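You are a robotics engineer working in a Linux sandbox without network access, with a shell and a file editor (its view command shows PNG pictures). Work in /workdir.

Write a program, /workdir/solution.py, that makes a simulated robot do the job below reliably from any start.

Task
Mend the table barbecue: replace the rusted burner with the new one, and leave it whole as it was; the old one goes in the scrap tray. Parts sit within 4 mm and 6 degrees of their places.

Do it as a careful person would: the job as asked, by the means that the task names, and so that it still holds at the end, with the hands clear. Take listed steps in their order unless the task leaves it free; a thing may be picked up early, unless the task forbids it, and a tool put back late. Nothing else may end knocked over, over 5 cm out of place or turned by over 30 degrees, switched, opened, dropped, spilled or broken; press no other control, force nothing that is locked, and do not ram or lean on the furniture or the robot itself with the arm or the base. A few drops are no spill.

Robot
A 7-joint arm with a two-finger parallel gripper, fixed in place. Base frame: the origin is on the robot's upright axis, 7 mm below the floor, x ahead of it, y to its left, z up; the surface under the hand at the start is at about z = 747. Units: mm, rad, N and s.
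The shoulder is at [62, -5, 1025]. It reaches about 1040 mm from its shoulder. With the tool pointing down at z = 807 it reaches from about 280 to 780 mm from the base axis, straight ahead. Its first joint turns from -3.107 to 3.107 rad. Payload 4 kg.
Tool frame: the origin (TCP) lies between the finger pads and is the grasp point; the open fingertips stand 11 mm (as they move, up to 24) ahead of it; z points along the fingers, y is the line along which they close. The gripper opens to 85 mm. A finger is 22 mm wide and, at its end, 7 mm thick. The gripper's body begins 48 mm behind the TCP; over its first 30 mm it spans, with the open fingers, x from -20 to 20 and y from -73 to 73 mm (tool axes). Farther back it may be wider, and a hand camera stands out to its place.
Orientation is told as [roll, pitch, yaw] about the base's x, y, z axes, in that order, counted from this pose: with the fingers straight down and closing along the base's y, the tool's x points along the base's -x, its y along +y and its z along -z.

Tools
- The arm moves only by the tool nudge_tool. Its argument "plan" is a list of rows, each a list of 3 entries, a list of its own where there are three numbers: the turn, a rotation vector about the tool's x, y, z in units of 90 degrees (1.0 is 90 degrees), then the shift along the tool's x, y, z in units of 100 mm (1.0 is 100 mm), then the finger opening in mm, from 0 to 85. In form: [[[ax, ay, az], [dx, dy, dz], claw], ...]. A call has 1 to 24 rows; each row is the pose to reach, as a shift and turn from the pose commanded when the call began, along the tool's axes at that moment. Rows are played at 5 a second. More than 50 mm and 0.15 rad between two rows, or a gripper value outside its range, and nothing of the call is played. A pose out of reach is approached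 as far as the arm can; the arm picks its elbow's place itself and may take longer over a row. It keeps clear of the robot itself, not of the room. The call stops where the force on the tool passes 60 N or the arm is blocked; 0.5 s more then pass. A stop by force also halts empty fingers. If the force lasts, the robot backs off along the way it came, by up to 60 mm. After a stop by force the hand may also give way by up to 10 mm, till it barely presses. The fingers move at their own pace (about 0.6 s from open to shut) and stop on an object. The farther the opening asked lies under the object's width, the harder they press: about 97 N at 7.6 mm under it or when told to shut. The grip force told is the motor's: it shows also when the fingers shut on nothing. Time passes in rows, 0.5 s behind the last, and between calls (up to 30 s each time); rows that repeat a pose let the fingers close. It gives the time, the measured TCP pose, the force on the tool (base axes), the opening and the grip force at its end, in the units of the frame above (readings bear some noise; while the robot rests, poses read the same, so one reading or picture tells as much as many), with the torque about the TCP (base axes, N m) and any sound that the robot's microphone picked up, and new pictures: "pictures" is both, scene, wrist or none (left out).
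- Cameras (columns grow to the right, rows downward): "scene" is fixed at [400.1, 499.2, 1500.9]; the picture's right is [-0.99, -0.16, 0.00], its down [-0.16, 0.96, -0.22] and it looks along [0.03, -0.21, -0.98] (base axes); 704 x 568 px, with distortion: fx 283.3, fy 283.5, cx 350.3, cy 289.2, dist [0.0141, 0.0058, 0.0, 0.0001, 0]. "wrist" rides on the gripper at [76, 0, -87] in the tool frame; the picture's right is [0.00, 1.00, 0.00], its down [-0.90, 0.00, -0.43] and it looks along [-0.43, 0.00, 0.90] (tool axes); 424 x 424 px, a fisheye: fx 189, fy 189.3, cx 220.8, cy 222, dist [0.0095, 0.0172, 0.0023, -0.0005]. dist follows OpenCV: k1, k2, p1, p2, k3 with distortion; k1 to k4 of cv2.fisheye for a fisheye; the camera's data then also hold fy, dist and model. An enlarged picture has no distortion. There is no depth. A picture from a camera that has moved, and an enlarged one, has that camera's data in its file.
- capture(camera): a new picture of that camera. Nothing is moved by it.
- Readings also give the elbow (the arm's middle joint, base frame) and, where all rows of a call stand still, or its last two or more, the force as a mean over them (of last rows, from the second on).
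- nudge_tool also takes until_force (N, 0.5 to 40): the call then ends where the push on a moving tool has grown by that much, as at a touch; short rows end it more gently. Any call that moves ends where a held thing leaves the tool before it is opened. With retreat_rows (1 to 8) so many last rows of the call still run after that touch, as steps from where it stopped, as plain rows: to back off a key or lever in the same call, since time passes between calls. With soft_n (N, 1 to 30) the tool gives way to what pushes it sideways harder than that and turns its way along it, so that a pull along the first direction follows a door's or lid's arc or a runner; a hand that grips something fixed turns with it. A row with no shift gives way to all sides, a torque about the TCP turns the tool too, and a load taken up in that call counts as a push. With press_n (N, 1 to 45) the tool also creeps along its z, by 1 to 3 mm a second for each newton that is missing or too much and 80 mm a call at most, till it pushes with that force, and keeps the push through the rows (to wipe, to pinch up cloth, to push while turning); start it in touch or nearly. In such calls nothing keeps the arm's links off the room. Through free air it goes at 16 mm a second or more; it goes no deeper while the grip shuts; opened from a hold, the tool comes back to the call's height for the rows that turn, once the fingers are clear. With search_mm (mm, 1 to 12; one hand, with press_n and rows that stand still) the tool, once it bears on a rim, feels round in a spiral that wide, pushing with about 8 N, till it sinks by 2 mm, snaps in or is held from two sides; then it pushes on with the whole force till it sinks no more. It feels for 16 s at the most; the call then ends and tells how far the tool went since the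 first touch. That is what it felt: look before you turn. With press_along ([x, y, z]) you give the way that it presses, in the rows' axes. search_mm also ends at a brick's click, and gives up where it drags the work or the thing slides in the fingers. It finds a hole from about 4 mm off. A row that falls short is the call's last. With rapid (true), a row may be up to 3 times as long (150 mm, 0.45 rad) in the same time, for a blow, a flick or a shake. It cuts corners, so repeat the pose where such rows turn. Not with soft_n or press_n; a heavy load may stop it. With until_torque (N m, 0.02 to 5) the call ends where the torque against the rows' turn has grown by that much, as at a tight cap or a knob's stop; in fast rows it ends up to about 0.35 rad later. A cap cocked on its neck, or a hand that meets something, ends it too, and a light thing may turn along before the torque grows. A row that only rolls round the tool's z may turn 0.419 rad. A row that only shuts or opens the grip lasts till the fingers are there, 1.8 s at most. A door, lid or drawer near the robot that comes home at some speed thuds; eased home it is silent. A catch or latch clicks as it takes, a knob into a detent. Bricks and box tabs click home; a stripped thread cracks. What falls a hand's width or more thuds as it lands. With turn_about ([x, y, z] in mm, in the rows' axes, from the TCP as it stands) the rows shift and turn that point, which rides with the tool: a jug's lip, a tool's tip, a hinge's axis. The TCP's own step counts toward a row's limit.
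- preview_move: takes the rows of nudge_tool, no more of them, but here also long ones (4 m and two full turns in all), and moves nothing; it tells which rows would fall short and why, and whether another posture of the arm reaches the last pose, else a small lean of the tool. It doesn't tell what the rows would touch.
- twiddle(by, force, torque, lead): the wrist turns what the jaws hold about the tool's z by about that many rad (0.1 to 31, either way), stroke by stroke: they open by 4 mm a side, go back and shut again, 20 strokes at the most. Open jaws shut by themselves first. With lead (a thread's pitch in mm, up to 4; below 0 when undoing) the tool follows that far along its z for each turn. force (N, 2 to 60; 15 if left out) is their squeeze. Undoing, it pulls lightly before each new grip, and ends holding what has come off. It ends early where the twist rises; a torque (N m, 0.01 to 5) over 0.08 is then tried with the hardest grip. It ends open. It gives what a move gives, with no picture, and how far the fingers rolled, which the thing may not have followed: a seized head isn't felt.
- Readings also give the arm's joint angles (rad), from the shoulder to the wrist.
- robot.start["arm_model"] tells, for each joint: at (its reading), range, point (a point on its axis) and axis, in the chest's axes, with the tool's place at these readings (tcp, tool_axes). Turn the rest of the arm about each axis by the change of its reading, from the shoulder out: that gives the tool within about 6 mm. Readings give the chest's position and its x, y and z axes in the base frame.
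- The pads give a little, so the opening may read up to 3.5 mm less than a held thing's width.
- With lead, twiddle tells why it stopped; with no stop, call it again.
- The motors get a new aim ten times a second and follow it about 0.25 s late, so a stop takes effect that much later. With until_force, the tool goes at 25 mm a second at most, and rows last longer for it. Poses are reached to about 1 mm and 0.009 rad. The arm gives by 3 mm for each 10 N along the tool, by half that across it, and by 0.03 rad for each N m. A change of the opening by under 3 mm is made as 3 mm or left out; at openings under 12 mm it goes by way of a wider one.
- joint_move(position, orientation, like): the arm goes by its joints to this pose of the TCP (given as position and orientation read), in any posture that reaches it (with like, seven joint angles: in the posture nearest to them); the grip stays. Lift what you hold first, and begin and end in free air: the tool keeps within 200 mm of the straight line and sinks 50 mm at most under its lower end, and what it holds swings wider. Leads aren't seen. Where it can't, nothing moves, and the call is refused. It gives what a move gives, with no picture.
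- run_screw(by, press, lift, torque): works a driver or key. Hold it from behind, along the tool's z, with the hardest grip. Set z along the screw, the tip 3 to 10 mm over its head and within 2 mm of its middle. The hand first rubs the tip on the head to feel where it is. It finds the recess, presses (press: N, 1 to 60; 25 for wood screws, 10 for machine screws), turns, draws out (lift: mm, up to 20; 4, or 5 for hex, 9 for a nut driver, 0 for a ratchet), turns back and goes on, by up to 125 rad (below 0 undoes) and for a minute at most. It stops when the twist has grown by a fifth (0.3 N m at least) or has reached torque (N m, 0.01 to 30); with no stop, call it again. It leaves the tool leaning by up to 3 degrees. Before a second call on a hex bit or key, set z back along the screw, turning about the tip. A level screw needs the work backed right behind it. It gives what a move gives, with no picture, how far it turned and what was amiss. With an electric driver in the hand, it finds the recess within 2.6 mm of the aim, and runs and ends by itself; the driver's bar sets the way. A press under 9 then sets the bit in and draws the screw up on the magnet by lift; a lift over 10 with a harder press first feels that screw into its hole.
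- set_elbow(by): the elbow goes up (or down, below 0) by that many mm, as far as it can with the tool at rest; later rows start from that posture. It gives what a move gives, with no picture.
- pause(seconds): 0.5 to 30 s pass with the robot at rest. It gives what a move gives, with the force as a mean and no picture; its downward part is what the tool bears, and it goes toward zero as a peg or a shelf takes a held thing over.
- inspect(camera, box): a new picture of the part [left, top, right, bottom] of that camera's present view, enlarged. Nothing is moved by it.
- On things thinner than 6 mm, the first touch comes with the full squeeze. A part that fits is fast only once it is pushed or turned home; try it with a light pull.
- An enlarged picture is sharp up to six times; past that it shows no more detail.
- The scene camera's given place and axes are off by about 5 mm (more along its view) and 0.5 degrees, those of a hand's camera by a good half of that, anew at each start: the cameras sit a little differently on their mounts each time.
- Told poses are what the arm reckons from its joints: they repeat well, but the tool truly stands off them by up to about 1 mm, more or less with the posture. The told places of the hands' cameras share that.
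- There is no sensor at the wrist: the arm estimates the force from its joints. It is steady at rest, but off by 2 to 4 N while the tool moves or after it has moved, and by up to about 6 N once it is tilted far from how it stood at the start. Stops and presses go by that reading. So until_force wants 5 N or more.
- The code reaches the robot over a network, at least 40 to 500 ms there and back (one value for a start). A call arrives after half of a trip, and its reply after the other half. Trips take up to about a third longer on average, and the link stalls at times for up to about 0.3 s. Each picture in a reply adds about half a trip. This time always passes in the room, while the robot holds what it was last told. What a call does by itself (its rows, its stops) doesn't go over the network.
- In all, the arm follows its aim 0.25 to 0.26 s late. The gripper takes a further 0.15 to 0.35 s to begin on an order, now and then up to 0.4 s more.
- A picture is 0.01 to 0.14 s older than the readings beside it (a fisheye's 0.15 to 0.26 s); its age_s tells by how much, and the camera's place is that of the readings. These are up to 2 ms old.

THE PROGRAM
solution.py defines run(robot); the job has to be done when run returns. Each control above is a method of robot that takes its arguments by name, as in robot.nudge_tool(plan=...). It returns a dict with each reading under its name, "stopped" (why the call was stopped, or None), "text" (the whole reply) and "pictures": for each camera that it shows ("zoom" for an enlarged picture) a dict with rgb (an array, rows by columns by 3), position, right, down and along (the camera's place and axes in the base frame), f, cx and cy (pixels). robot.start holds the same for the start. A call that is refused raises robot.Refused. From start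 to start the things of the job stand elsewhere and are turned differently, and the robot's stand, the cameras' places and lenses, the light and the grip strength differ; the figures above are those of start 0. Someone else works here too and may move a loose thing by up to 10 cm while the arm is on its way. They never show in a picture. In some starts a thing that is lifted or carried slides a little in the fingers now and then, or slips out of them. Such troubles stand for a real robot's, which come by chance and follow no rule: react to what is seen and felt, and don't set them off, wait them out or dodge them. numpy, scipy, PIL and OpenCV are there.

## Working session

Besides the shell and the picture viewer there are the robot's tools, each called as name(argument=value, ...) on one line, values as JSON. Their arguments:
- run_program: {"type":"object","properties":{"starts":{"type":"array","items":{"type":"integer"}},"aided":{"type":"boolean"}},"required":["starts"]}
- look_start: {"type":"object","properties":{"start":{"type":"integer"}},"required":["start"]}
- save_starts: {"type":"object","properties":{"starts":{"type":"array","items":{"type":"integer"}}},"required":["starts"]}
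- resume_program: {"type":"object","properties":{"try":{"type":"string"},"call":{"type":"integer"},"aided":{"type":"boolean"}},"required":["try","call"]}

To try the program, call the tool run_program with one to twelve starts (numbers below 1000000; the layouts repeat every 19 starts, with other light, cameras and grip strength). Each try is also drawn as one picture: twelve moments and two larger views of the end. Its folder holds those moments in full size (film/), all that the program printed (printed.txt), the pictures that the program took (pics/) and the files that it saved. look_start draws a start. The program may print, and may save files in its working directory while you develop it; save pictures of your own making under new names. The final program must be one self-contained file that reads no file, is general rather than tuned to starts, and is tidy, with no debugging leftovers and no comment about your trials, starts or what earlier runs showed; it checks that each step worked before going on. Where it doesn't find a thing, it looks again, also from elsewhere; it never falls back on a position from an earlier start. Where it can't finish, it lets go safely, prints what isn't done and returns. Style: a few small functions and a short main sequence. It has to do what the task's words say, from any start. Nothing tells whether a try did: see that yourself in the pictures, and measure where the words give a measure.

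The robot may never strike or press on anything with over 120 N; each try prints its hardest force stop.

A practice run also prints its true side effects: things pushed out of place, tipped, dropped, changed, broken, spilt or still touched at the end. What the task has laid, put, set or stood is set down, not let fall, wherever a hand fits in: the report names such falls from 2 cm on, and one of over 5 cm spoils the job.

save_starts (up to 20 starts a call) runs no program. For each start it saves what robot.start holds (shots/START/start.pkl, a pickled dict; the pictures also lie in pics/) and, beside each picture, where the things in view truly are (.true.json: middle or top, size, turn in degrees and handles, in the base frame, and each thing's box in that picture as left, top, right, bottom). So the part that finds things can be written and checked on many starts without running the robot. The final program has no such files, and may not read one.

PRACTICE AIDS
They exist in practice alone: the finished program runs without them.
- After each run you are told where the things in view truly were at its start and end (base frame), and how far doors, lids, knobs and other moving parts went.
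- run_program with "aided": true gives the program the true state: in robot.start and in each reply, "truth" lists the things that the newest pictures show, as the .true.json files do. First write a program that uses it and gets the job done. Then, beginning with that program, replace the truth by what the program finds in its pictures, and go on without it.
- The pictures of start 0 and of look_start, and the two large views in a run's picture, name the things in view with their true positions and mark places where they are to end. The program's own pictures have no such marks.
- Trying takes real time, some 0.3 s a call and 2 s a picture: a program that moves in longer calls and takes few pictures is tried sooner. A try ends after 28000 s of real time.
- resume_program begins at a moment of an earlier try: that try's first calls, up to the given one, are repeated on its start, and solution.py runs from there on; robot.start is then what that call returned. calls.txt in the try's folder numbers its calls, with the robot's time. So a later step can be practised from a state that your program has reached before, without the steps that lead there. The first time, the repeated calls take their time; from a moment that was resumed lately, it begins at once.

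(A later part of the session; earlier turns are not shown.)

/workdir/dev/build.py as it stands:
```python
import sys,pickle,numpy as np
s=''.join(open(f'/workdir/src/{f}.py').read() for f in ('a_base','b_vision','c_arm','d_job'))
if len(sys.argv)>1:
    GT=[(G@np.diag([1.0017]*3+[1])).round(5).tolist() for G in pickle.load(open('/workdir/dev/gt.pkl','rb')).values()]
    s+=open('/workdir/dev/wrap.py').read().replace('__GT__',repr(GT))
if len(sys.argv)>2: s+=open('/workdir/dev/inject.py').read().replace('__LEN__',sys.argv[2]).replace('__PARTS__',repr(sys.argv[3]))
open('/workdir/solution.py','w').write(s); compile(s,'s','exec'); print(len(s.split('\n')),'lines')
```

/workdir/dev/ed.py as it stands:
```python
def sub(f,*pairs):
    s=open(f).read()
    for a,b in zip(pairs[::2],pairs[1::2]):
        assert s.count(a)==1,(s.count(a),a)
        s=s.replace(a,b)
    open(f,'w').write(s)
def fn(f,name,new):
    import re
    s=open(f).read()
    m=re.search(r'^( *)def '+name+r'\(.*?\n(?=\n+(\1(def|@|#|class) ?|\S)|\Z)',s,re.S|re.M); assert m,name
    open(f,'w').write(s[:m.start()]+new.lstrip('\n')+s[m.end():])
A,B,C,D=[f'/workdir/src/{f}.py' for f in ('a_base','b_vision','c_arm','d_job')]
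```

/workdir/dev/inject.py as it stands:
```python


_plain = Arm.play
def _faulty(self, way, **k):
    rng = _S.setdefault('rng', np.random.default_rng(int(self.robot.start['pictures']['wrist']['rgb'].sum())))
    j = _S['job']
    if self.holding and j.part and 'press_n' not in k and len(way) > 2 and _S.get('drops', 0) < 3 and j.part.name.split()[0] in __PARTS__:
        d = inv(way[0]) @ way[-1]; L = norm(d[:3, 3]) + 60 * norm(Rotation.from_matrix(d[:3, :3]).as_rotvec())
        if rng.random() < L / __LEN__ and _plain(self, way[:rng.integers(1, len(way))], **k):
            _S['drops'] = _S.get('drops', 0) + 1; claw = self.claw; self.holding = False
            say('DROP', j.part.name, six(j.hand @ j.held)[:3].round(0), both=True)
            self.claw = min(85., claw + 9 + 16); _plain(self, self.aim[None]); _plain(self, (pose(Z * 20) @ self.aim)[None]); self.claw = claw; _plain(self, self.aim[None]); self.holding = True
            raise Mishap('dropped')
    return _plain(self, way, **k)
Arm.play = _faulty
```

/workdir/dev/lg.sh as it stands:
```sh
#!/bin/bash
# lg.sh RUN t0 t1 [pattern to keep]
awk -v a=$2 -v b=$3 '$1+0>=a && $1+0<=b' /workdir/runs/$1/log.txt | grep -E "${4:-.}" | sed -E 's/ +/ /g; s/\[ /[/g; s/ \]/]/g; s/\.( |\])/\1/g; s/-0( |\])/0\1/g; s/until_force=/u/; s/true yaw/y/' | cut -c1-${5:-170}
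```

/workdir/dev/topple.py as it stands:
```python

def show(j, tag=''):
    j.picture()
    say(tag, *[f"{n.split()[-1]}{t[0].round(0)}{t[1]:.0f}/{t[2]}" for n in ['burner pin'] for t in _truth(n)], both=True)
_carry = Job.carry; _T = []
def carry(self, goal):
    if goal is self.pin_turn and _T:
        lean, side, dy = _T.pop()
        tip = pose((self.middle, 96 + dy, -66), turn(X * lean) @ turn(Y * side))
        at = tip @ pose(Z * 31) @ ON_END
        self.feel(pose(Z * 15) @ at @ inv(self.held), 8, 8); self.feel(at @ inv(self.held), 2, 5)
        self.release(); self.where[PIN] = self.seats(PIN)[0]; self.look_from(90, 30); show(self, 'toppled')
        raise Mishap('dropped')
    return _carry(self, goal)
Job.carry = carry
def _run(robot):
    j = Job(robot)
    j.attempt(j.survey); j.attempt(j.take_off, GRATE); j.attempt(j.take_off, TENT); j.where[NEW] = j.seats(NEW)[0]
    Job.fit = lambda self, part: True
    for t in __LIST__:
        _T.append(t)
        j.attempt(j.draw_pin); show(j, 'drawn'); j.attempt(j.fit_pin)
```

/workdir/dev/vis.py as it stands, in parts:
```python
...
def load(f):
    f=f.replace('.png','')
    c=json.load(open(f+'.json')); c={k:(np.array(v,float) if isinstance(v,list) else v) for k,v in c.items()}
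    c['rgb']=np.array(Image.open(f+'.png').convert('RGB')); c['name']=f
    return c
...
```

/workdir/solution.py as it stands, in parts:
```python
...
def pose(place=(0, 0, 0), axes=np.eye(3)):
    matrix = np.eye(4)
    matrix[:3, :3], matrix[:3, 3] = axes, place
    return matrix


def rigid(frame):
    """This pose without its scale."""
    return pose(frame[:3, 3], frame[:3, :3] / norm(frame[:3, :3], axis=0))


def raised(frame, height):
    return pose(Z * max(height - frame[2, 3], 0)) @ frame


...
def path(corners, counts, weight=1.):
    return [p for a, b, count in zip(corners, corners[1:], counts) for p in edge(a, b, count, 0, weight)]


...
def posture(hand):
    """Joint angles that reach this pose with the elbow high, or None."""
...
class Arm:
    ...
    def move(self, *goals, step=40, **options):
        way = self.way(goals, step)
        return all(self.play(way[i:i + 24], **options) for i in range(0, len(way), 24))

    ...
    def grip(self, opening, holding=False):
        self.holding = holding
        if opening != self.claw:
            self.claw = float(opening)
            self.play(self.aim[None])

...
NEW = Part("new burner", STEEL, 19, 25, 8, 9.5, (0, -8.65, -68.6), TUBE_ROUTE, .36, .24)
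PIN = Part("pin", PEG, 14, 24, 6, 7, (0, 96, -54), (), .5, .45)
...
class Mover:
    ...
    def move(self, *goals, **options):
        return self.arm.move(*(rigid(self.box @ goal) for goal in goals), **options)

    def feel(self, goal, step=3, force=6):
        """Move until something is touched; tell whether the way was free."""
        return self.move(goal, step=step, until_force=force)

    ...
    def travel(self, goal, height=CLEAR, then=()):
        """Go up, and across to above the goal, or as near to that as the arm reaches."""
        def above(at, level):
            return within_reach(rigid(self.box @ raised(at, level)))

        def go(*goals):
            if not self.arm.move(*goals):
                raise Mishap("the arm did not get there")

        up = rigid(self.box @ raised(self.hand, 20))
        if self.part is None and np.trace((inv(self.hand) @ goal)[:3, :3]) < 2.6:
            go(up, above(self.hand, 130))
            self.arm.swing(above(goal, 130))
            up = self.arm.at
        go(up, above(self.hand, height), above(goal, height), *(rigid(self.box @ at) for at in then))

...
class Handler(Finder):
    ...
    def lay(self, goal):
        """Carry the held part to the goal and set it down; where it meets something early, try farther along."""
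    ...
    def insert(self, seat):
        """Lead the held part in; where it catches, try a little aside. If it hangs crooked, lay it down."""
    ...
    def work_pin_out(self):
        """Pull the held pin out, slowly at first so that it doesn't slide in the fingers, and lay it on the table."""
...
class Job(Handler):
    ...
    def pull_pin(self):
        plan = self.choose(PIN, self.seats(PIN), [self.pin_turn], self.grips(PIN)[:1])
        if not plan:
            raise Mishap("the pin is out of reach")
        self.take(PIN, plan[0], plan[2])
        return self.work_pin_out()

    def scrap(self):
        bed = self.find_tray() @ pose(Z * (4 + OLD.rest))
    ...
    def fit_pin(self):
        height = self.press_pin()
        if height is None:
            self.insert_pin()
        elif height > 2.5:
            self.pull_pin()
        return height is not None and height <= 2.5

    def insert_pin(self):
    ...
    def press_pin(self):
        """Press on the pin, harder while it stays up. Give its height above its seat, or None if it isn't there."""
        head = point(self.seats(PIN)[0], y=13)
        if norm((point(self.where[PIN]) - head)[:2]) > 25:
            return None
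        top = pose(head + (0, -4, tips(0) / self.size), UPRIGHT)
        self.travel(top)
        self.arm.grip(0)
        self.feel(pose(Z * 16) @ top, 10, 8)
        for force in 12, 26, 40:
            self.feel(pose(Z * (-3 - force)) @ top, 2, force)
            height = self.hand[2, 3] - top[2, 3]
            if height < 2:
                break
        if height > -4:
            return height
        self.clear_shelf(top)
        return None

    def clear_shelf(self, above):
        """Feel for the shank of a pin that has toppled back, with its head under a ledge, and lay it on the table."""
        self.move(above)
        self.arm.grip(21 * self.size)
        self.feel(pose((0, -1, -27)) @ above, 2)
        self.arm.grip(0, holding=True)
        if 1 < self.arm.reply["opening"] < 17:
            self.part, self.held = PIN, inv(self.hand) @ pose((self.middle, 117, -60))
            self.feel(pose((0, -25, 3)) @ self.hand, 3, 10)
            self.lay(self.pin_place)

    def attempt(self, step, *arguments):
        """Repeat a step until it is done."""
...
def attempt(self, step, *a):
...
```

run_program(starts=[108,98], aided=true)

```text
start 108: the program ran to its end; ended at 1353 s after 666 calls; force stops 0; side effects: none; picture: runs/070_start108/film.png
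truly, at the start (base frame, mm): burner middle [444.0, 474.0, 747.0], turned 139.0 degrees; flame tent middle [168.0, 655.0, 825.0], turned -40.0 degrees; flame tent middle [296.0, 548.0, 825.0], turned -40.0 degrees; wire grate middle [168.0, 655.0, 843.0], turned -40.0 degrees; wire grate middle [296.0, 548.0, 843.0], turned -40.0 degrees; scrap top [524.0, 348.0, 742.0], turned -40.0 degrees; first barbecue dial middle [74.0, 542.0, 795.0], turned to -0.0 degrees (shut 0.0, open 90.0); second barbecue dial middle [202.0, 435.0, 795.0], turned to -0.0 degrees (shut 0.0, open 90.0); table barbecue middle [229.0, 597.0, 798.0], turned -40.0 degrees
truly, at the end (base frame, mm): burner middle [444.0, 474.0, 747.0], turned 139.0 degrees; flame tent middle [163.0, 650.0, 825.0], turned -43.0 degrees; flame tent middle [160.0, 654.0, 872.0], turned -11.0 degrees; wire grate middle [163.0, 651.0, 843.0], turned -43.0 degrees; wire grate middle [165.0, 651.0, 855.0], turned -43.0 degrees; burner pin middle [347.0, 602.0, 796.0], turned 38.0 degrees; rusted burner middle [278.0, 547.0, 794.0], turned -34.0 degrees; scrap top [524.0, 348.0, 742.0], turned -40.0 degrees; second barbecue dial middle [185.0, 428.0, 795.0], turned to 0.0 degrees (shut 0.0, open 90.0); table barbecue middle [220.0, 589.0, 798.0], turned -43.0 degrees; first barbecue dial middle [62.0, 543.0, 795.0], turned to 0.0 degrees (shut 0.0, open 90.0); scrap tray middle [524.0, 348.0, 756.0], turned -40.0 degrees; leaflet middle [636.0, 654.0, 875.0], turned -47.0 degrees
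truly, parts that move: first barbecue dial turns from 0 (shut) to 90 (open) degrees: -0 at the start, -0 to -0 on the way, 0 at the end; second barbecue dial turns from 0 (shut) to 90 (open) degrees: -0 at the start, -0 to -0 on the way, 0 at the end
154 toppled pin[ 90. 103. -49.]1/16
190 MISHAP draw_pin : the fingers missed the pin
243 draw_pin x 3
243 drawn pin[-310.  -98. -122.]6/90
276 MISHAP fit_pin : the pin needs a new grip
564 fit_pin x 3
612 toppled pin[ 98.  97. -57.]17/53
652 draw_pin x 2
652 drawn pin[-314.  -99. -122.]2/90
674 MISHAP fit_pin : the part slipped out
720 MISHAP fit_pin : the pin needs a new grip
822 fit_pin x 4
876 toppled pin[119.  41. -88.]-24/90
920 MISHAP draw_pin : something is in the way to the pin
971 draw_pin x 3
971 drawn pin[-315.  -89. -122.]-3/90
1113 toppled pin[ 87.  85. -63.]18/90
1176 MISHAP draw_pin : the pin is not to be seen
1218 draw_pin x 3
1218 drawn pin[-314. -108. -122.]177/90
1251 MISHAP fit_pin : the pin needs a new grip
1350 fit_pin x 3
1352 END grate[-91  -7 -16]-3/0 grate[-89  -6  -3]-3/0 tent[-90  -8 -35]-3/0 tent[-95  -7  15]29/0 burner[ 262   41 -119]179/0 pin[ 94  79 -66]78/0 burner[ 76 -14 -68]6/3 tray[ 415   -8 -109]-0/0

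start 98: the program ran to its end; ended at 1447 s after 633 calls; force stops 0; side effects: none; picture: runs/070_start98/film.png
truly, at the start (base frame, mm): burner middle [495.0, 405.0, 754.0], turned 129.0 degrees; flame tent middle [241.0, 642.0, 839.0], turned -49.0 degrees; flame tent middle [361.0, 506.0, 839.0], turned -49.0 degrees; wire grate middle [241.0, 642.0, 859.0], turned -49.0 degrees; wire grate middle [361.0, 506.0, 859.0], turned -49.0 degrees; scrap top [562.0, 267.0, 748.0], turned -39.0 degrees; first barbecue dial middle [121.0, 536.0, 806.0], turned to 0.0 degrees (shut 0.0, open 90.0); second barbecue dial middle [241.0, 400.0, 806.0], turned to 0.0 degrees (shut 0.0, open 90.0); table barbecue middle [296.0, 570.0, 809.0], turned -49.0 degrees
truly, at the end (base frame, mm): burner middle [495.0, 405.0, 754.0], turned 129.0 degrees; flame tent middle [237.0, 637.0, 839.0], turned -52.0 degrees; flame tent middle [234.0, 642.0, 890.0], turned -20.0 degrees; wire grate middle [236.0, 637.0, 859.0], turned -52.0 degrees; wire grate middle [238.0, 635.0, 872.0], turned -52.0 degrees; burner pin middle [425.0, 555.0, 811.0], turned 65.0 degrees; rusted burner middle [343.0, 489.0, 805.0], turned -52.0 degrees; scrap top [562.0, 267.0, 748.0], turned -39.0 degrees; second barbecue dial middle [223.0, 395.0, 806.0], turned to 0.0 degrees (shut 0.0, open 90.0); table barbecue middle [288.0, 562.0, 809.0], turned -52.0 degrees; first barbecue dial middle [111.0, 537.0, 806.0], turned to 0.0 degrees (shut 0.0, open 90.0); scrap tray middle [562.0, 267.0, 762.0], turned -39.0 degrees
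truly, parts that move: first barbecue dial turns from 0 (shut) to 90 (open) degrees: 0 at the start, 0 to 0 on the way, 0 at the end; second barbecue dial turns from 0 (shut) to 90 (open) degrees: 0 at the start, 0 to 0 on the way, 0 at the end
167 toppled pin[158.  13. -88.]-48/90
238 draw_pin x 2
238 drawn pin[-307.  -95. -122.]-2/90
411 toppled pin[ 90. 111. -55.]180/52
449 MISHAP draw_pin : the arm did not get there
470 draw_pin x 4
470 drawn pin[-310. -101. -122.]180/90
506 MISHAP fit_pin : the pin needs a new grip
658 fit_pin x 3
717 toppled pin[ 95.  60. -59.]-151/73
757 MISHAP draw_pin : the arm did not get there
777 draw_pin x 5
777 drawn pin[-316. -146. -122.]177/90
986 MISHAP fit_pin : the pin does not go into its hole
1121 fit_pin x 3
1170 toppled pin[107.  90. -60.]-46/100
1209 MISHAP draw_pin : something is in the way to the pin
1246 MISHAP draw_pin : the arm did not get there
1262 draw_pin x 6
1262 drawn pin[-317. -108. -122.]-3/90
1300 MISHAP fit_pin : the pin needs a new grip
1445 fit_pin x 3
1447 END grate[-89  -7 -15]-3/0 grate[-86  -7  -2]-3/0 tent[-89  -6 -35]-3/0 tent[-94  -5  15]29/0 burner[ 252   33 -119]178/0 pin[ 95  80 -63]114/0 burner[ 91 -24 -69]-3/0 tray[ 399   -7 -111]10/0
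```

```bash
cd /workdir && dev/lg.sh 070_start108 154 192 . 150 | grep -vE " (20000|30000) "; echo; dev/lg.sh 070_start98 415 450 . 200 | grep -vE " (20000|30000) "; python3 - <<'E'
import pickle,numpy as np
from numpy.linalg import inv
for run in '070_start108','070_start98':
    R=[r for r in pickle.load(open(f'/workdir/runs/{run}/rec.pkl','rb')) if r['kind']=='pic']
    last=None
    for i,r in enumerate(R):
        ts=[t for t in r['truth'] or [] if t['name']=='flame tent']
        if not ts: continue
        t=min(ts,key=lambda t:t['centre'][2]); c=(inv(r['G'])@[*t['centre'],1])[:3]
        if c[2]>-20 or c[0]>0: continue
        s=(round(c[0]),round(c[1]),round(t['yaw'],0))
        if s!=last: print(run,i,r['tag'],s)
        last=s
E
```

```text
 155.6 STEP draw_pin 2
 157.6 > [89.7 91.8 61.9 0 -0.2 0.2] F [1 1 0] M [0 0 -0.1] o 85.1 
 159.4 > [89.8 92.3 62.4 0.1 0.1 0.1] F [0 1 -1] M [0 -0.2 -0.1] o 0.0 g64 
 162.3 > [89.9 92.3 0.3 0.1 0.1 0.1] F [1 1 1] M [-0.1 0.1 0.1] o 0.0 g64 u8 
 165.1 > [88.3 94.6 -4.8 1.1 0.4 0.1] F [1 -2 0] M [0.1 0 -0.1] o 0.0 g71 STOP u12 
 168.6 > [88.7 99.9 -5.1 2.3 0.8 -0.1] F [1 -2 2] M [0.3 0.1 0] o 0.0 g71 STOP u26 
 173.3 > [85.8 105.4 -6.6 3.7 1.1 -0.1] F [-1 2 4] M [0 -0.2 -0.1] o 0.0 g71 STOP u40 
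 175.7 > [84.7 104.4 128 3.4 1.1 0] F [0 0 -1] M [0.1 -0.1 0] o 0.0 g63 
 179.9 > [90.1 63.9 129.4 44.8 -0.2 -0.2] F [0 0 0] M [0.1 0 0.2] o 0.0 g64 
 179.9 swing [0.68, 0.7, -0.94, 1.72, 1.59, 0.8, -1.57] like [0.65, 0.69, -0.98, 1.75, 1.59, 0.82, -1.58]
 181.7 > [89.1 62.3 61.9 45.3 0 0.2] F [1 -1 -1] M [0.2 0.1 0.2] o 0.0 g63 
 182.9 > [90.2 61.9 62 45.2 0.1 0.2] F [1 -2 0] M [0.2 0 0.2] o 22.1 
 187.5 > [89.2 63.5 -24.5 45.2 0.1 0.2] F [1 1 0] M [0 -0.1 0.2] o 22.1 u10 
 189.3 > [89.9 75.7 -37.6 45.2 0.1 0.2] F [1 -1 -1] M [0.2 -0.1 0.3] o 22.1 u6 
 190.3 > [89.8 76.3 -37.1 44.9 0 -0.1] F [2 -1 0] M [0.2 0.1 0.2] o 3.8 
 190.3 MISHAP draw_pin : the fingers missed the pin

 415.3 > [89.5 92.1 61.5 -0.1 -0.1 0.2] F [0 1 0] M [-0.2 -0.1 0] o 85.2 
 416.8 > [89.9 92.2 61.8 0 -0.1 0.1] F [0 1 0] M [-0.2 0 0.1] o 0.0 g17 
 420.0 > [89.7 92.3 -1.7 0 -0.1 0.1] F [1 0 0] M [-0.1 0.1 0.1] o 0.0 g16 u8 
 423.9 > [90.1 92.4 -32.5 -0.1 -0.1 0.1] F [0 1 1] M [-0.3 -0.1 0.1] o 0.0 g16 u12 
 424.8 > [89.8 92.4 -17.3 0.4 0.4 -0.5] F [0 1 0] M [-0.1 -0.1 0.1] o 0.0 g17 
 426.3 > [89.6 92.3 -17.1 0.4 0.4 -0.5] F [0 1 0] M [-0.2 -0.1 0.1] o 20.8 
 430.0 > [89.6 90.6 -43.7 0 -0.2 0.1] F [0 0 2] M [-0.1 0 0] o 21.2 u6 
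 431.5 > [89.3 90.5 -43.5 0 -0.1 0.1] F [-1 -1 3] M [-0.1 0 0.1] o 4.8 g18 
 434.0 > [91 67.2 -41 0.2 -0.2 -0.1] F [0 4 0] M [-0.1 -0.1 0.1] o 4.8 g18 u10 
 439.4 > [-311.5 -134.9 -58.6 -0.3 0 0.3] F [-1 1 0] M [-0.1 -0.2 0.1] o 4.8 g18 
 441.5 > [-310.3 -131.9 -94.7 0.2 0 0.3] F [0 0 0] M [0 -0.1 0] o 4.8 g18 u8 
 443.7 > [-310 -131.7 -102.1 0.1 0 0.3] F [0 0 1] M [-0.1 0 0] o 4.8 g18 STOP u5 
 444.6 > [-310.2 -131.7 -102.1 0.2 0.1 0.3] F [-1 0 0] M [-0.1 -0.1 0] o 4.8 g18 
 445.9 > [-310.2 -131.7 -102 0.1 0.1 -0.2] F [0 0 1] M [-0.1 -0.1 0.1] o 24.0 
 447.3 > [-310.6 -131.3 -83.4 0.2 0.1 0.3] F [0 0 1] M [0 0 0] o 24.0 
 447.3 released
 448.9 > [-309.2 -132.1 -14.8 0.2 0.2 0.3] F [0 1 0] M [-0.2 -0.1 0] o 24.0 out of reach, approached as far as the arm can: row 3 (row 3: joint 4 at its end (1 is at the shoulder); short by 35.0 mm an
 448.9 MISHAP draw_pin : the arm did not get there
070_start108 0 survey (-89, 0, -40.0)
070_start108 16 draw_pin (-88, -7, -43.0)
070_start108 26 fit_pin (-88, -5, -43.0)
070_start108 28 draw_pin (-88, -5, -42.0)
070_start108 30 draw_pin (-89, -9, -44.0)
070_start108 40 fit_pin (-89, -9, -43.0)
070_start108 54 fit_pin (-90, -8, -43.0)
070_start98 0 survey (-90, 0, -49.0)
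070_start98 28 draw_pin (-89, -7, -52.0)
070_start98 65 fit_pin (-89, -6, -52.0)
```

```bash
cd /workdir && dev/lg.sh 070_start98 285 412 'STOP|press_n|heard|RIM|STEP|released|u11' 130 | tail -32
```

```text
 301.6 > [98.6 76.8 -20.1 45.4 0.1 -0.2] F [1 1 -1] M [0.3 -0.1 0.2] o 14.0 g17 STOP u5 
 306.0 > [89.6 75.3 -20 45.2 -0.3 0.1] F [1 1 0] M [0.1 -0.1 0.1] o 14.0 g17 STOP u5 
 310.3 > [89.9 75.3 -20 44.8 0.2 -0.1] F [1 1 1] M [-0.1 0.1 0.2] o 14.0 g17 STOP u5 
 316.7 > [90.1 77.5 -29.3 44.6 -0.2 0.2] F [1 1 -3] M [-0.1 0.1 0.3] o 14.0 g17 STOP u5 
 321.8 > [89.7 81.8 -40.2 46.5 -0.1 0] F [2 -3 15] M [0.4 -0.1 0.1] o 14.0 g17 press_n=16 
 326.9 > [89.5 81.4 -42.8 46.4 0 0] F [2 -3 16] M [0.6 -0.1 0.2] o 14.0 g17 press_n=16 
 331.9 released
 341.6 RIM [24] 8000 0.36 [0 0 0 0 0 0] 0.5s
 344.7 STEP fit_pin 2
 355.4 > [89.7 93.7 -12.4 0.2 -0.1 0.1] F [0 0 2] M [-0.1 0 0.1] o 0.0 g11 STOP u12 
 359.3 > [89.7 93 -17.5 0.7 0.1 0.1] F [1 -1 3] M [0 0 0] o 0.0 g11 STOP u26 heard: snap 
 359.3 STEP draw_pin 1
 367.9 > [89.9 91.5 -17.3 -0.3 0 -0.2] F [-1 1 1] M [-0.1 -0.1 0] o 0.0 g16 STOP u12 
 397.6 > [90 77.1 45.6 44.9 -0.1 0.1] F [1 1 -1] M [0.1 -0.1 0.2] o 14.0 g15 press_n=12 heard: pop 
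 406.3 released
```

```bash
cd /workdir && dev/lg.sh 070_start98 367 412 '>' 130 | tail -22; python3 dev/Q.py "070_start98:26,27,28,29" 4 1
```

```text
 367.9 > [89.9 91.5 -17.3 -0.3 0 -0.2] F [-1 1 1] M [-0.1 -0.1 0] o 0.0 g16 STOP u12 
 369.7 > [94.9 72.4 129.9 -0.2 0 -0.2] F [0 1 1] M [-0.3 0 0] o 0.0 g16 
 374.8 > [89.5 64.3 130.5 45.1 -0.1 0] F [1 0 -1] M [0.2 -0.1 0.2] o 0.0 g16 
 377.5 > [90.2 65.5 62.1 45 -0.1 -0.1] F [1 0 -1] M [0.2 0 0.2] o 0.0 g16 
 379.5 > [90.2 64.5 61.3 45 -0.1 0] F [1 0 0] M [0.1 0 0.2] o 24.0 
 383.8 > [89.2 64.3 -26.8 45 0.2 -0.1] F [0 0 -2] M [0.2 -0.2 0.2] o 24.0 u10 
 385.9 > [89.5 77.4 -39.3 45 0.3 -0.2] F [1 0 -1] M [0.2 -0.1 0.2] o 24.0 u6 
 387.2 > [89.2 77.1 -39.2 45 -0.2 0] F [0 0 -2] M [0.3 0 0.2] o 14.0 g15 
 392.5 > [89.4 77 -29.3 44.9 -0.1 0] F [0 1 -4] M [0.2 -0.1 0.1] o 14.0 g15 u11 
 397.6 > [90 77.1 45.6 44.9 -0.1 0.1] F [1 1 -1] M [0.1 -0.1 0.2] o 14.0 g15 press_n=12 heard: pop 
 400.3 > [89.7 95.3 -2.1 30.6 0.2 -0.1] F [0 1 -1] M [0 -0.1 0] o 14.0 g15 u8 
 402.6 > [89.6 94.8 -17 30.7 0.2 0] F [0 1 0] M [-0.2 -0.1 0.2] o 14.0 g15 u5 
 403.5 > [89.8 94.9 -16.8 30.7 0.2 0] F [0 1 0] M [-0.2 -0.1 0.2] o 14.0 g15 
 404.8 > [89.7 95 -16.7 30.7 -0.3 0.1] F [0 1 1] M [-0.1 -0.1 0] o 24.4 
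 406.3 > [90.1 85.9 -1.6 30.6 0.2 0] F [2 2 -1] M [-0.2 0.1 0.1] o 24.4 
 409.2 > [89.8 29.8 61.8 0 -0.1 0.2] F [-1 1 1] M [-0.2 -0.3 0.1] o 24.4 
 410.9 > [89.9 29.9 61.6 0 -0.1 0.1] F [-1 1 0] M [-0.2 -0.3 0.1] o 85.2 
```

View /workdir/pics/a.png

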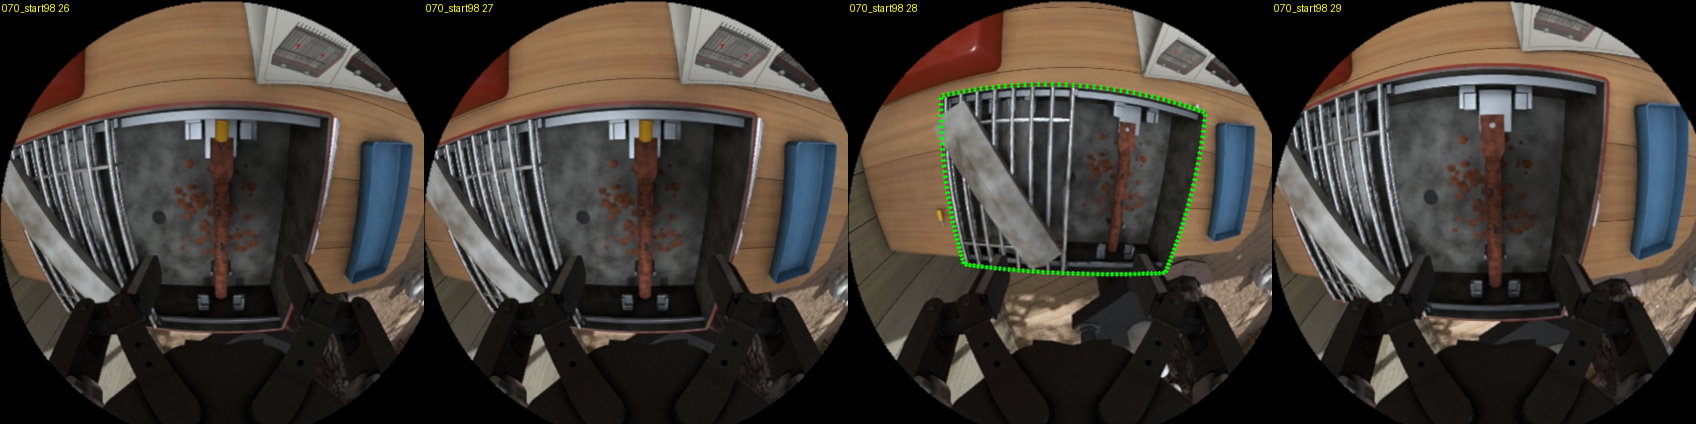

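```bash
cd /workdir && python3 - <<'E'
import sys; sys.path.insert(0,'/workdir/dev')
from ed import *
sub(D,'''            self.feel(pose((0, -25, 3)) @ self.hand, 3, 10)
''','''            self.move(pose(Z * 9) @ self.hand, pose((0, -25, 9)) @ self.hand, step=3, until_force=8)
''','''            if height < 2:
                break
''','''            if not 2 < height < 9:
                break
''','''        """Press on the pin, harder while it stays up. Give its height above its seat, or None if it isn't there."""''',
'''        """Press on the pin, harder while it is part way in. Give its height above its seat, or None if it is gone."""''',
'''        if height is None:
            self.insert_pin()
''','''        if height is None:
            self.attempt(self.fit, NEW)  # a stray pin may have shifted it
            self.insert_pin()
''','''            self.work_pin_out()
            self.attempt(self.fit, NEW)
''','''            self.work_pin_out()
''','''        up = rigid(self.box @ raised(self.hand, 20))
''','''        up = rigid(self.box @ raised(self.hand, 20))
        if posture(up) is None:
            self.arm.move(up)
            up = self.arm.at
''')
E
python3 dev/build.py dev; sed 's/__LIST__/[(-.25, 0, 6), (-.25, 0, 0), (-.3, -.1, 3)]/' dev/topple.py >> solution.py
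```

```text
1257 lines
```

run_program(starts=[108,98], aided=true)

```text
start 108: the program crashed; ended at 847 s after 418 calls; force stops 0; side effects: none; picture: runs/071_start108/film.png
truly, at the start (base frame, mm): burner middle [444.0, 474.0, 747.0], turned 139.0 degrees; flame tent middle [168.0, 655.0, 825.0], turned -40.0 degrees; flame tent middle [296.0, 548.0, 825.0], turned -40.0 degrees; wire grate middle [168.0, 655.0, 843.0], turned -40.0 degrees; wire grate middle [296.0, 548.0, 843.0], turned -40.0 degrees; scrap top [524.0, 348.0, 742.0], turned -40.0 degrees; first barbecue dial middle [74.0, 542.0, 795.0], turned to -0.0 degrees (shut 0.0, open 90.0); second barbecue dial middle [202.0, 435.0, 795.0], turned to -0.0 degrees (shut 0.0, open 90.0); table barbecue middle [229.0, 597.0, 798.0], turned -40.0 degrees
truly, at the end (base frame, mm): burner middle [164.0, 650.0, 794.0], turned -40.0 degrees; burner middle [444.0, 474.0, 747.0], turned 139.0 degrees; flame tent middle [170.0, 656.0, 825.0], turned -40.0 degrees; flame tent middle [167.0, 660.0, 872.0], turned -9.0 degrees; wire grate middle [169.0, 656.0, 843.0], turned -40.0 degrees; wire grate middle [171.0, 656.0, 855.0], turned -40.0 degrees; burner pin middle [102.0, 680.0, 776.0], turned 166.0 degrees; rusted burner middle [292.0, 541.0, 794.0], turned -40.0 degrees; scrap top [524.0, 348.0, 742.0], turned -40.0 degrees; table barbecue middle [230.0, 598.0, 798.0], turned -40.0 degrees; second barbecue dial middle [203.0, 435.0, 795.0], turned to 0.0 degrees (shut 0.0, open 90.0); leaflet middle [636.0, 654.0, 875.0], turned -47.0 degrees; first barbecue dial middle [75.0, 543.0, 795.0], turned to 0.0 degrees (shut 0.0, open 90.0); scrap tray middle [524.0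, 348.0, 756.0], turned -40.0 degrees
truly, parts that move: first barbecue dial turns from 0 (shut) to 90 (open) degrees: -0 at the start, -0 to -0 on the way, 0 at the end; second barbecue dial turns from 0 (shut) to 90 (open) degrees: -0 at the start, -0 to -0 on the way, 0 at the end
156 toppled pin[ 90. 111. -54.]-1/51
179 MISHAP draw_pin : the part slipped out
219 draw_pin x 3
219 drawn pin[-308. -136. -122.]-0/90
252 MISHAP fit_pin : the pin needs a new grip
350 fit_pin x 3
398 toppled pin[ 92. 109. -52.]-12/36
438 draw_pin x 2
438 drawn pin[-307.  -96. -122.]-1/90
470 MISHAP fit_pin : the pin needs a new grip
575 fit_pin x 3
622 toppled
642 MISHAP draw_pin : the part slipped out
Traceback (most recent call last):
  File "solution.py", line 1251, in run
    _run(robot)
    ~~~~^^^^^^^
  File "solution.py", line 1278, in _run
    j.attempt(j.draw_pin); show(j, 'drawn'); j.attempt(j.fit_pin)
    ~~~~~~~~~^^^^^^^^^^^^
  File "solution.py", line 1244, in attempt
    r = _attempt(self, traced, *a)
  File "solution.py", line 1152, in attempt
    raise Stuck(trouble)
<run_path>.Stuck: the part slipped out

start 98: the program crashed; ended at 724 s after 327 calls; force stops 0; side effects: none; picture: runs/071_start98/film.png
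truly, at the start (base frame, mm): burner middle [495.0, 405.0, 754.0], turned 129.0 degrees; flame tent middle [241.0, 642.0, 839.0], turned -49.0 degrees; flame tent middle [361.0, 506.0, 839.0], turned -49.0 degrees; wire grate middle [241.0, 642.0, 859.0], turned -49.0 degrees; wire grate middle [361.0, 506.0, 859.0], turned -49.0 degrees; scrap top [562.0, 267.0, 748.0], turned -39.0 degrees; first barbecue dial middle [121.0, 536.0, 806.0], turned to 0.0 degrees (shut 0.0, open 90.0); second barbecue dial middle [241.0, 400.0, 806.0], turned to 0.0 degrees (shut 0.0, open 90.0); table barbecue middle [296.0, 570.0, 809.0], turned -49.0 degrees
truly, at the end (base frame, mm): burner middle [495.0, 405.0, 754.0], turned 129.0 degrees; flame tent middle [241.0, 642.0, 839.0], turned -49.0 degrees; flame tent middle [237.0, 645.0, 890.0], turned -17.0 degrees; wire grate middle [241.0, 642.0, 859.0], turned -49.0 degrees; wire grate middle [242.0, 642.0, 872.0], turned -49.0 degrees; burner pin middle [411.0, 626.0, 786.0], turned -108.0 degrees; rusted burner middle [351.0, 500.0, 805.0], turned -47.0 degrees; scrap top [562.0, 267.0, 748.0], turned -39.0 degrees; table barbecue middle [296.0, 570.0, 809.0], turned -49.0 degrees; second barbecue dial middle [241.0, 400.0, 806.0], turned to 0.0 degrees (shut 0.0, open 90.0); first barbecue dial middle [121.0, 536.0, 806.0], turned to 0.0 degrees (shut 0.0, open 90.0); scrap tray middle [562.0, 267.0, 762.0], turned -39.0 degrees; leaflet middle [760.0, 524.0, 879.0], turned -42.0 degrees
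truly, parts that move: first barbecue dial turns from 0 (shut) to 90 (open) degrees: 0 at the start, 0 to 0 on the way, 0 at the end; second barbecue dial turns from 0 (shut) to 90 (open) degrees: 0 at the start, 0 to 0 on the way, 0 at the end
163 toppled pin[ 89. 112. -55.]-0/51
208 draw_pin x 2
208 drawn pin[-307. -109. -122.]1/90
244 MISHAP fit_pin : the pin needs a new grip
352 fit_pin x 3
405 toppled pin[ 33. 115. -88.]-57/90
431 MISHAP draw_pin : the part slipped out
721 MISHAP draw_pin : the pin is not to be seen
Traceback (most recent call last):
  File "solution.py", line 1251, in run
    _run(robot)
    ~~~~^^^^^^^
  File "solution.py", line 1278, in _run
    j.attempt(j.draw_pin); show(j, 'drawn'); j.attempt(j.fit_pin)
    ~~~~~~~~~^^^^^^^^^^^^
  File "solution.py", line 1244, in attempt
    r = _attempt(self, traced, *a)
  File "solution.py", line 1152, in attempt
    raise Stuck(trouble)
<run_path>.Stuck: the pin is not to be seen
```

```bash
cd /workdir && dev/lg.sh 071_start98 418 433 . 170; dev/lg.sh 071_start98 433 730 'MISHAP|PEG' 130 | grep -v " 30000 " | cut -c1-120 | head -36; echo; dev/lg.sh 071_start108 168 181 . 170
```

```text
 418.5 > [90.3 92.1 -32.1 0 0.1 -0.3] F [0 1 1] M [-0.3 -0.1 0.1] o 0.0 g17 u12 
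 419.4 > [89.6 91.8 -17.8 0 0.1 -0.2] F [1 0 0] M [-0.1 0.1 -0.1] o 0.0 g16 
 420.7 > [89.7 92.1 -17.3 0 0.1 0.4] F [1 0 0] M [0 0.1 0] o 20.8 
 424.2 > [90.4 91.4 -43.6 0 0 -0.2] F [0 1 2] M [-0.3 -0.2 0] o 21.2 u6 
 429.9 > [90.3 91.1 -43.7 0.1 0 -0.2] F [0 2 2] M [-0.2 -0.1 0.1] o 0.0 g11 
 430.9 > [90.5 91.1 19 0.2 0.1 -0.2] F [1 -1 0] M [0 0 0.1] o 0.0 g17 STOP stopped in row 3: the held thing left the tool; the commanded pose is now the measured one 
 430.9 STOP stopped in row 3: the held thing left the tool; the commande
 430.9 MISHAP draw_pin : the part slipped out
 432.6 STEP draw_pin 3
 454.1 MISHAP draw_pin : the part slipped out
 482.8 MISHAP draw_pin : the part slipped out
 506.0 MISHAP draw_pin : the part slipped out
 529.5 MISHAP draw_pin : the part slipped out
 548.4 MISHAP draw_pin : the part slipped out
 577.0 MISHAP draw_pin : the part slipped out
 600.0 MISHAP draw_pin : the part slipped out
 623.2 MISHAP draw_pin : the part slipped out
 646.3 MISHAP draw_pin : the part slipped out
 682.4 PEG [34, 35] 3000 0.16 [99.3 116.4 -89.4 0.3 0 2.1] ERR [66.2 -8.4 -1.9] y -59.4 tilt 90 0.2s
 682.4 PEG [34, 35] 20000 0.16 [99.3 116.1 -88.5 0.1 0 2.2] ERR [66.2 -8.8 -1] y -59.4 tilt 90 0.2s
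 682.4 PEG [34, 35] 20000 0.16 [99.1 116.4 -90.7 0.7 0 2.5] ERR [66.1 -8.5 -3.3] y -59.4 tilt 90 0.2s
 682.4 PEG [34, 35] 1500 0.25 [42.1 120.2 -88 0 0 -60.1] ERR [0.9 -0.1 -0.5] y -59.4 tilt 90 0.1s
 687.7 PEG [36, 37] 3000 0.15 [98.9 111 -90.5 0.4 0 3.7] ERR [66 -13.8 -3] y -59.4 tilt 90 0.2s
 687.7 PEG [36, 37] 20000 0.14 [97.9 110 -88.8 0.1 0 6.8] ERR [65.5 -14.7 -1.3] y -59.4 tilt 90 0.2s
 687.7 PEG [36, 37] 20000 0.16 [98.4 118.5 -70.1 -0.9 0 1.2] ERR [65.1 -6.3 17.6] y -59.4 tilt 90 0.2s
 687.7 PEG [36, 37] 1500 0.14 [97.8 110.2 -88 0 0 7.2] ERR [65.5 -14.5 -0.5] y -59.4 tilt 90 0.1s
 693.9 PEG [38, 39] 3000 0.17 [256.8 104.4 -123 0.3 0 -4.1] ERR [222.7 -20.4 -35.6] y -59.4 tilt 90 0.2s
 693.9 PEG [38, 39] 20000 0.19 [257.7 169.1 -122 0.1 0 0.3] ERR [224.3 44.3 -34.4] y -59.4 tilt 90 0.2s
 693.9 PEG [38, 39] 20000 0.19 [257.8 169.2 -122.3 0.7 0 0.1] ERR [224.3 44.3 -34.9] y -59.4 tilt 90 0.2s
 693.9 PEG [38, 39] 1500 0.17 [256.8 104.5 -121.6 0 0 -4.2] ERR [222.7 -20.3 -34.1] y -59.4 tilt 90 0.1s
 700.8 PEG [40, 41] 3000 0.27 [-52.7 89.8 1.3 0 -0.7 179.8] ERR [-86.1 -17 88.9] y -59.4 tilt 90 0.2s
 700.8 PEG [40, 41] 20000 0.29 [-100.8 99.1 -0.8 -0.1 0 0.6] ERR [-134.2 -25.7 86.7] y -59.4 tilt 90 0.2s
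 700.8 PEG [40, 41] 20000 0.29 [-100.8 99.3 0.8 -0.9 0 0.8] ERR [-134.2 -25.5 88.5] y -59.4 tilt 90 0.2s
 700.8 PEG [40, 41] 1500 0.27 [-52.2 89.6 -1.5 0 0 179.7] ERR [-85.6 -17.2 86] y -59.4 tilt 90 0.1s
 708.7 PEG [42, 43] 3000 0.10 [102 -30 -90.5 0.4 0.1 0] ERR [68.5 -154.9 -3.1] y -59.4 tilt 90 0.2s
 708.7 PEG [42, 43] 20000 0.10 [103 -30.5 -88.2 0 0 -173] ERR [68.5 -137.4 -0.7] y -59.4 tilt 90 0.2s
 708.7 PEG [42, 43] 20000 0.11 [106.1 -24.9 -75.6 2 0 1.3] ERR [72.9 -149.7 11.6] y -59.4 tilt 90 0.2s
 708.7 PEG [42, 43] 1500 0.10 [102.1 -29.7 -88 0 0 -0.4] ERR [68.6 -154.6 -0.5] y -59.4 tilt 90 0.1s
 715.1 PEG [44, 45] 3000 0.01 [106.6 235.7 -121.5 0 0 17.5] 0.2s
 715.1 PEG [44, 45] 20000 0.12 [140.4 219.1 -120.6 -0.1 0 1] 0.2s
 715.1 PEG [44, 45] 20000 0.14 [140.2 221.4 -111 -0.2 0 -0.2] 0.2s
 715.1 PEG [44, 45] 1500 0.12 [140.7 218.7 -121.6 0 0 0.7] 0.1s
 721.1 PEG [46, 47] 3000 0.16 [97.3 115.9 -90.1 0.2 0 5] ERR [64.6 -8.9 -2.6] y -59.4 tilt 90 0.2s
 721.1 PEG [46, 47] 20000 0.16 [97.4 115.8 -88.8 0.1 0 5] ERR [64.7 -9 -1.3] y -59.4 tilt 90 0.2s
 721.1 PEG [46, 47] 20000 0.16 [97.5 115.9 -91 0.8 0 4.2] ERR [64.7 -8.9 -3.6] y -59.4 tilt 90 0.2s

 168.8 > [89.9 91.7 -15.6 0.1 -0.1 0.1] F [0 -2 0] M [0.4 0 -0.1] o 0.0 g65 
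 170.0 > [89.8 91.8 -15.5 0.1 -0.1 0.1] F [1 -1 0] M [0.3 0.1 -0.1] o 19.8 
 173.2 > [89.6 91.8 -41.3 0.1 0.2 -0.2] F [-1 1 3] M [0 -0.2 0] o 19.8 u6 
 174.6 > [89.9 91.3 -41 0.1 0.3 -0.2] F [-1 1 4] M [0 -0.2 0] o 4.5 g77 
 177.6 > [90.3 66.2 -32.3 0.1 0.2 -0.2] F [1 0 0] M [0.1 0.2 0] o 4.5 g76 u8 
 179.1 > [90 66.2 59.5 0 0.3 -0.2] F [1 0 1] M [0.1 0.2 0] o 0.0 g64 STOP stopped in row 5: the held thing left the tool; the commanded pose is now the measured one 
 179.1 STOP stopped in row 5: the held thing left the tool; the commande
 179.1 MISHAP draw_pin : the part slipped out
```

```bash
cd /workdir && python3 - <<'E'
import sys; sys.path.insert(0,'/workdir/dev')
from ed import *
sub(D,'''            self.lay(self.pin_place)
''','''            self.lay(self.pin_place)
        self.arm.grip(PIN.opening * self.size)
''')
E
python3 dev/build.py dev; sed 's/__LIST__/[(.2, .1, -8), (-.25, 0, 6)]/' dev/topple.py >> solution.py
```

```text
1258 lines
```

run_program(starts=[98,115], aided=true)

```text
start 98: the program ran to its end; ended at 605 s after 262 calls; force stops 0; side effects: none; picture: runs/072_start98/film.png
truly, at the start (base frame, mm): burner middle [495.0, 405.0, 754.0], turned 129.0 degrees; flame tent middle [241.0, 642.0, 839.0], turned -49.0 degrees; flame tent middle [361.0, 506.0, 839.0], turned -49.0 degrees; wire grate middle [241.0, 642.0, 859.0], turned -49.0 degrees; wire grate middle [361.0, 506.0, 859.0], turned -49.0 degrees; scrap top [562.0, 267.0, 748.0], turned -39.0 degrees; first barbecue dial middle [121.0, 536.0, 806.0], turned to 0.0 degrees (shut 0.0, open 90.0); second barbecue dial middle [241.0, 400.0, 806.0], turned to 0.0 degrees (shut 0.0, open 90.0); table barbecue middle [296.0, 570.0, 809.0], turned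 -49.0 degrees
truly, at the end (base frame, mm): burner middle [495.0, 405.0, 754.0], turned 129.0 degrees; flame tent middle [241.0, 642.0, 839.0], turned -49.0 degrees; flame tent middle [238.0, 647.0, 890.0], turned -17.0 degrees; wire grate middle [241.0, 642.0, 859.0], turned -49.0 degrees; wire grate middle [242.0, 642.0, 872.0], turned -49.0 degrees; burner pin middle [434.0, 571.0, 811.0], turned -112.0 degrees; rusted burner middle [355.0, 500.0, 805.0], turned -48.0 degrees; scrap top [562.0, 267.0, 748.0], turned -39.0 degrees; second barbecue dial middle [241.0, 400.0, 806.0], turned to 0.0 degrees (shut 0.0, open 90.0); table barbecue middle [296.0, 570.0, 809.0], turned -49.0 degrees; first barbecue dial middle [121.0, 536.0, 806.0], turned to 0.0 degrees (shut 0.0, open 90.0); scrap tray middle [562.0, 267.0, 762.0], turned -39.0 degrees; leaflet middle [760.0, 524.0, 879.0], turned -42.0 degrees
truly, parts that move: first barbecue dial turns from 0 (shut) to 90 (open) degrees: 0 at the start, 0 to 0 on the way, 0 at the end; second barbecue dial turns from 0 (shut) to 90 (open) degrees: 0 at the start, 0 to 0 on the way, 0 at the end
175 toppled pin[153.  20. -88.]-89/90
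254 draw_pin x 2
254 drawn pin[-309.  -93. -122.]-0/90
413 toppled pin[ 93. 111. -55.]-115/52
458 draw_pin x 2
458 drawn pin[-309. -101. -122.]180/90
494 MISHAP fit_pin : the pin needs a new grip
602 fit_pin x 3
605 END grate[-89   1  -2]-0/0 tent[-95   1  15]32/0 burner[ 252   33 -119]178/0 pin[ 89  97 -63]-63/0 burner[ 90  -8 -69]1/0 tray[ 399   -7 -111]10/0

start 115: the program ran to its end; ended at 2101 s after 879 calls; force stops 0; side effects: none; picture: runs/072_start115/film.png
truly, at the start (base frame, mm): burner middle [477.0, 389.0, 754.0], turned -49.0 degrees; flame tent middle [212.0, 639.0, 838.0], turned -46.0 degrees; flame tent middle [338.0, 511.0, 838.0], turned -46.0 degrees; wire grate middle [212.0, 639.0, 858.0], turned -46.0 degrees; wire grate middle [338.0, 511.0, 858.0], turned -46.0 degrees; scrap top [554.0, 273.0, 748.0], turned -41.0 degrees; second barbecue dial middle [225.0, 400.0, 806.0], turned to 0.0 degrees (shut 0.0, open 90.0); table barbecue middle [270.0, 571.0, 809.0], turned -46.0 degrees; first barbecue dial middle [99.0, 528.0, 806.0], turned to 0.0 degrees (shut 0.0, open 90.0); scrap tray middle [554.0, 273.0, 763.0], turned -41.0 degrees
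truly, at the end (base frame, mm): burner middle [477.0, 389.0, 754.0], turned -49.0 degrees; flame tent middle [212.0, 639.0, 838.0], turned -46.0 degrees; flame tent middle [208.0, 643.0, 888.0], turned -14.0 degrees; wire grate middle [212.0, 639.0, 858.0], turned -46.0 degrees; wire grate middle [214.0, 639.0, 871.0], turned -46.0 degrees; burner pin middle [407.0, 579.0, 810.0], turned -143.0 degrees; rusted burner middle [331.0, 505.0, 805.0], turned -45.0 degrees; scrap top [554.0, 273.0, 748.0], turned -41.0 degrees; second barbecue dial middle [225.0, 400.0, 806.0], turned to 0.0 degrees (shut 0.0, open 90.0); table barbecue middle [270.0, 571.0, 809.0], turned -46.0 degrees; first barbecue dial middle [99.0, 528.0, 806.0], turned to 0.0 degrees (shut 0.0, open 90.0); scrap tray middle [554.0, 273.0, 763.0], turned -41.0 degrees; leaflet middle [746.0, 556.0, 887.0], turned -43.0 degrees
truly, parts that move: second barbecue dial turns from 0 (shut) to 90 (open) degrees: 0 at the start, 0 to 0 on the way, 0 at the end; first barbecue dial turns from 0 (shut) to 90 (open) degrees: 0 at the start, 0 to 0 on the way, 0 at the end
178 toppled pin[154.  36. -87.]104/90
254 draw_pin x 2
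254 drawn pin[-309.  -93. -122.]180/90
486 MISHAP fit_pin : the pin does not go into its hole
1806 fit_pin x 8
1857 toppled pin[ 90. 112. -54.]60/49
1904 draw_pin x 2
1904 drawn pin[-307. -103. -122.]-0/90
1924 MISHAP fit_pin : the fingers missed the pin
1980 MISHAP fit_pin : the pin needs a new grip
2098 fit_pin x 4
2100 END grate[-89   1  -2]-0/0 tent[-96   0  15]32/0 burner[ 274   14 -119]-4/0 pin[ 89  97 -63]-98/1 burner[ 89  -9 -68]0/0 tray[ 411  -12 -110]4/0
```

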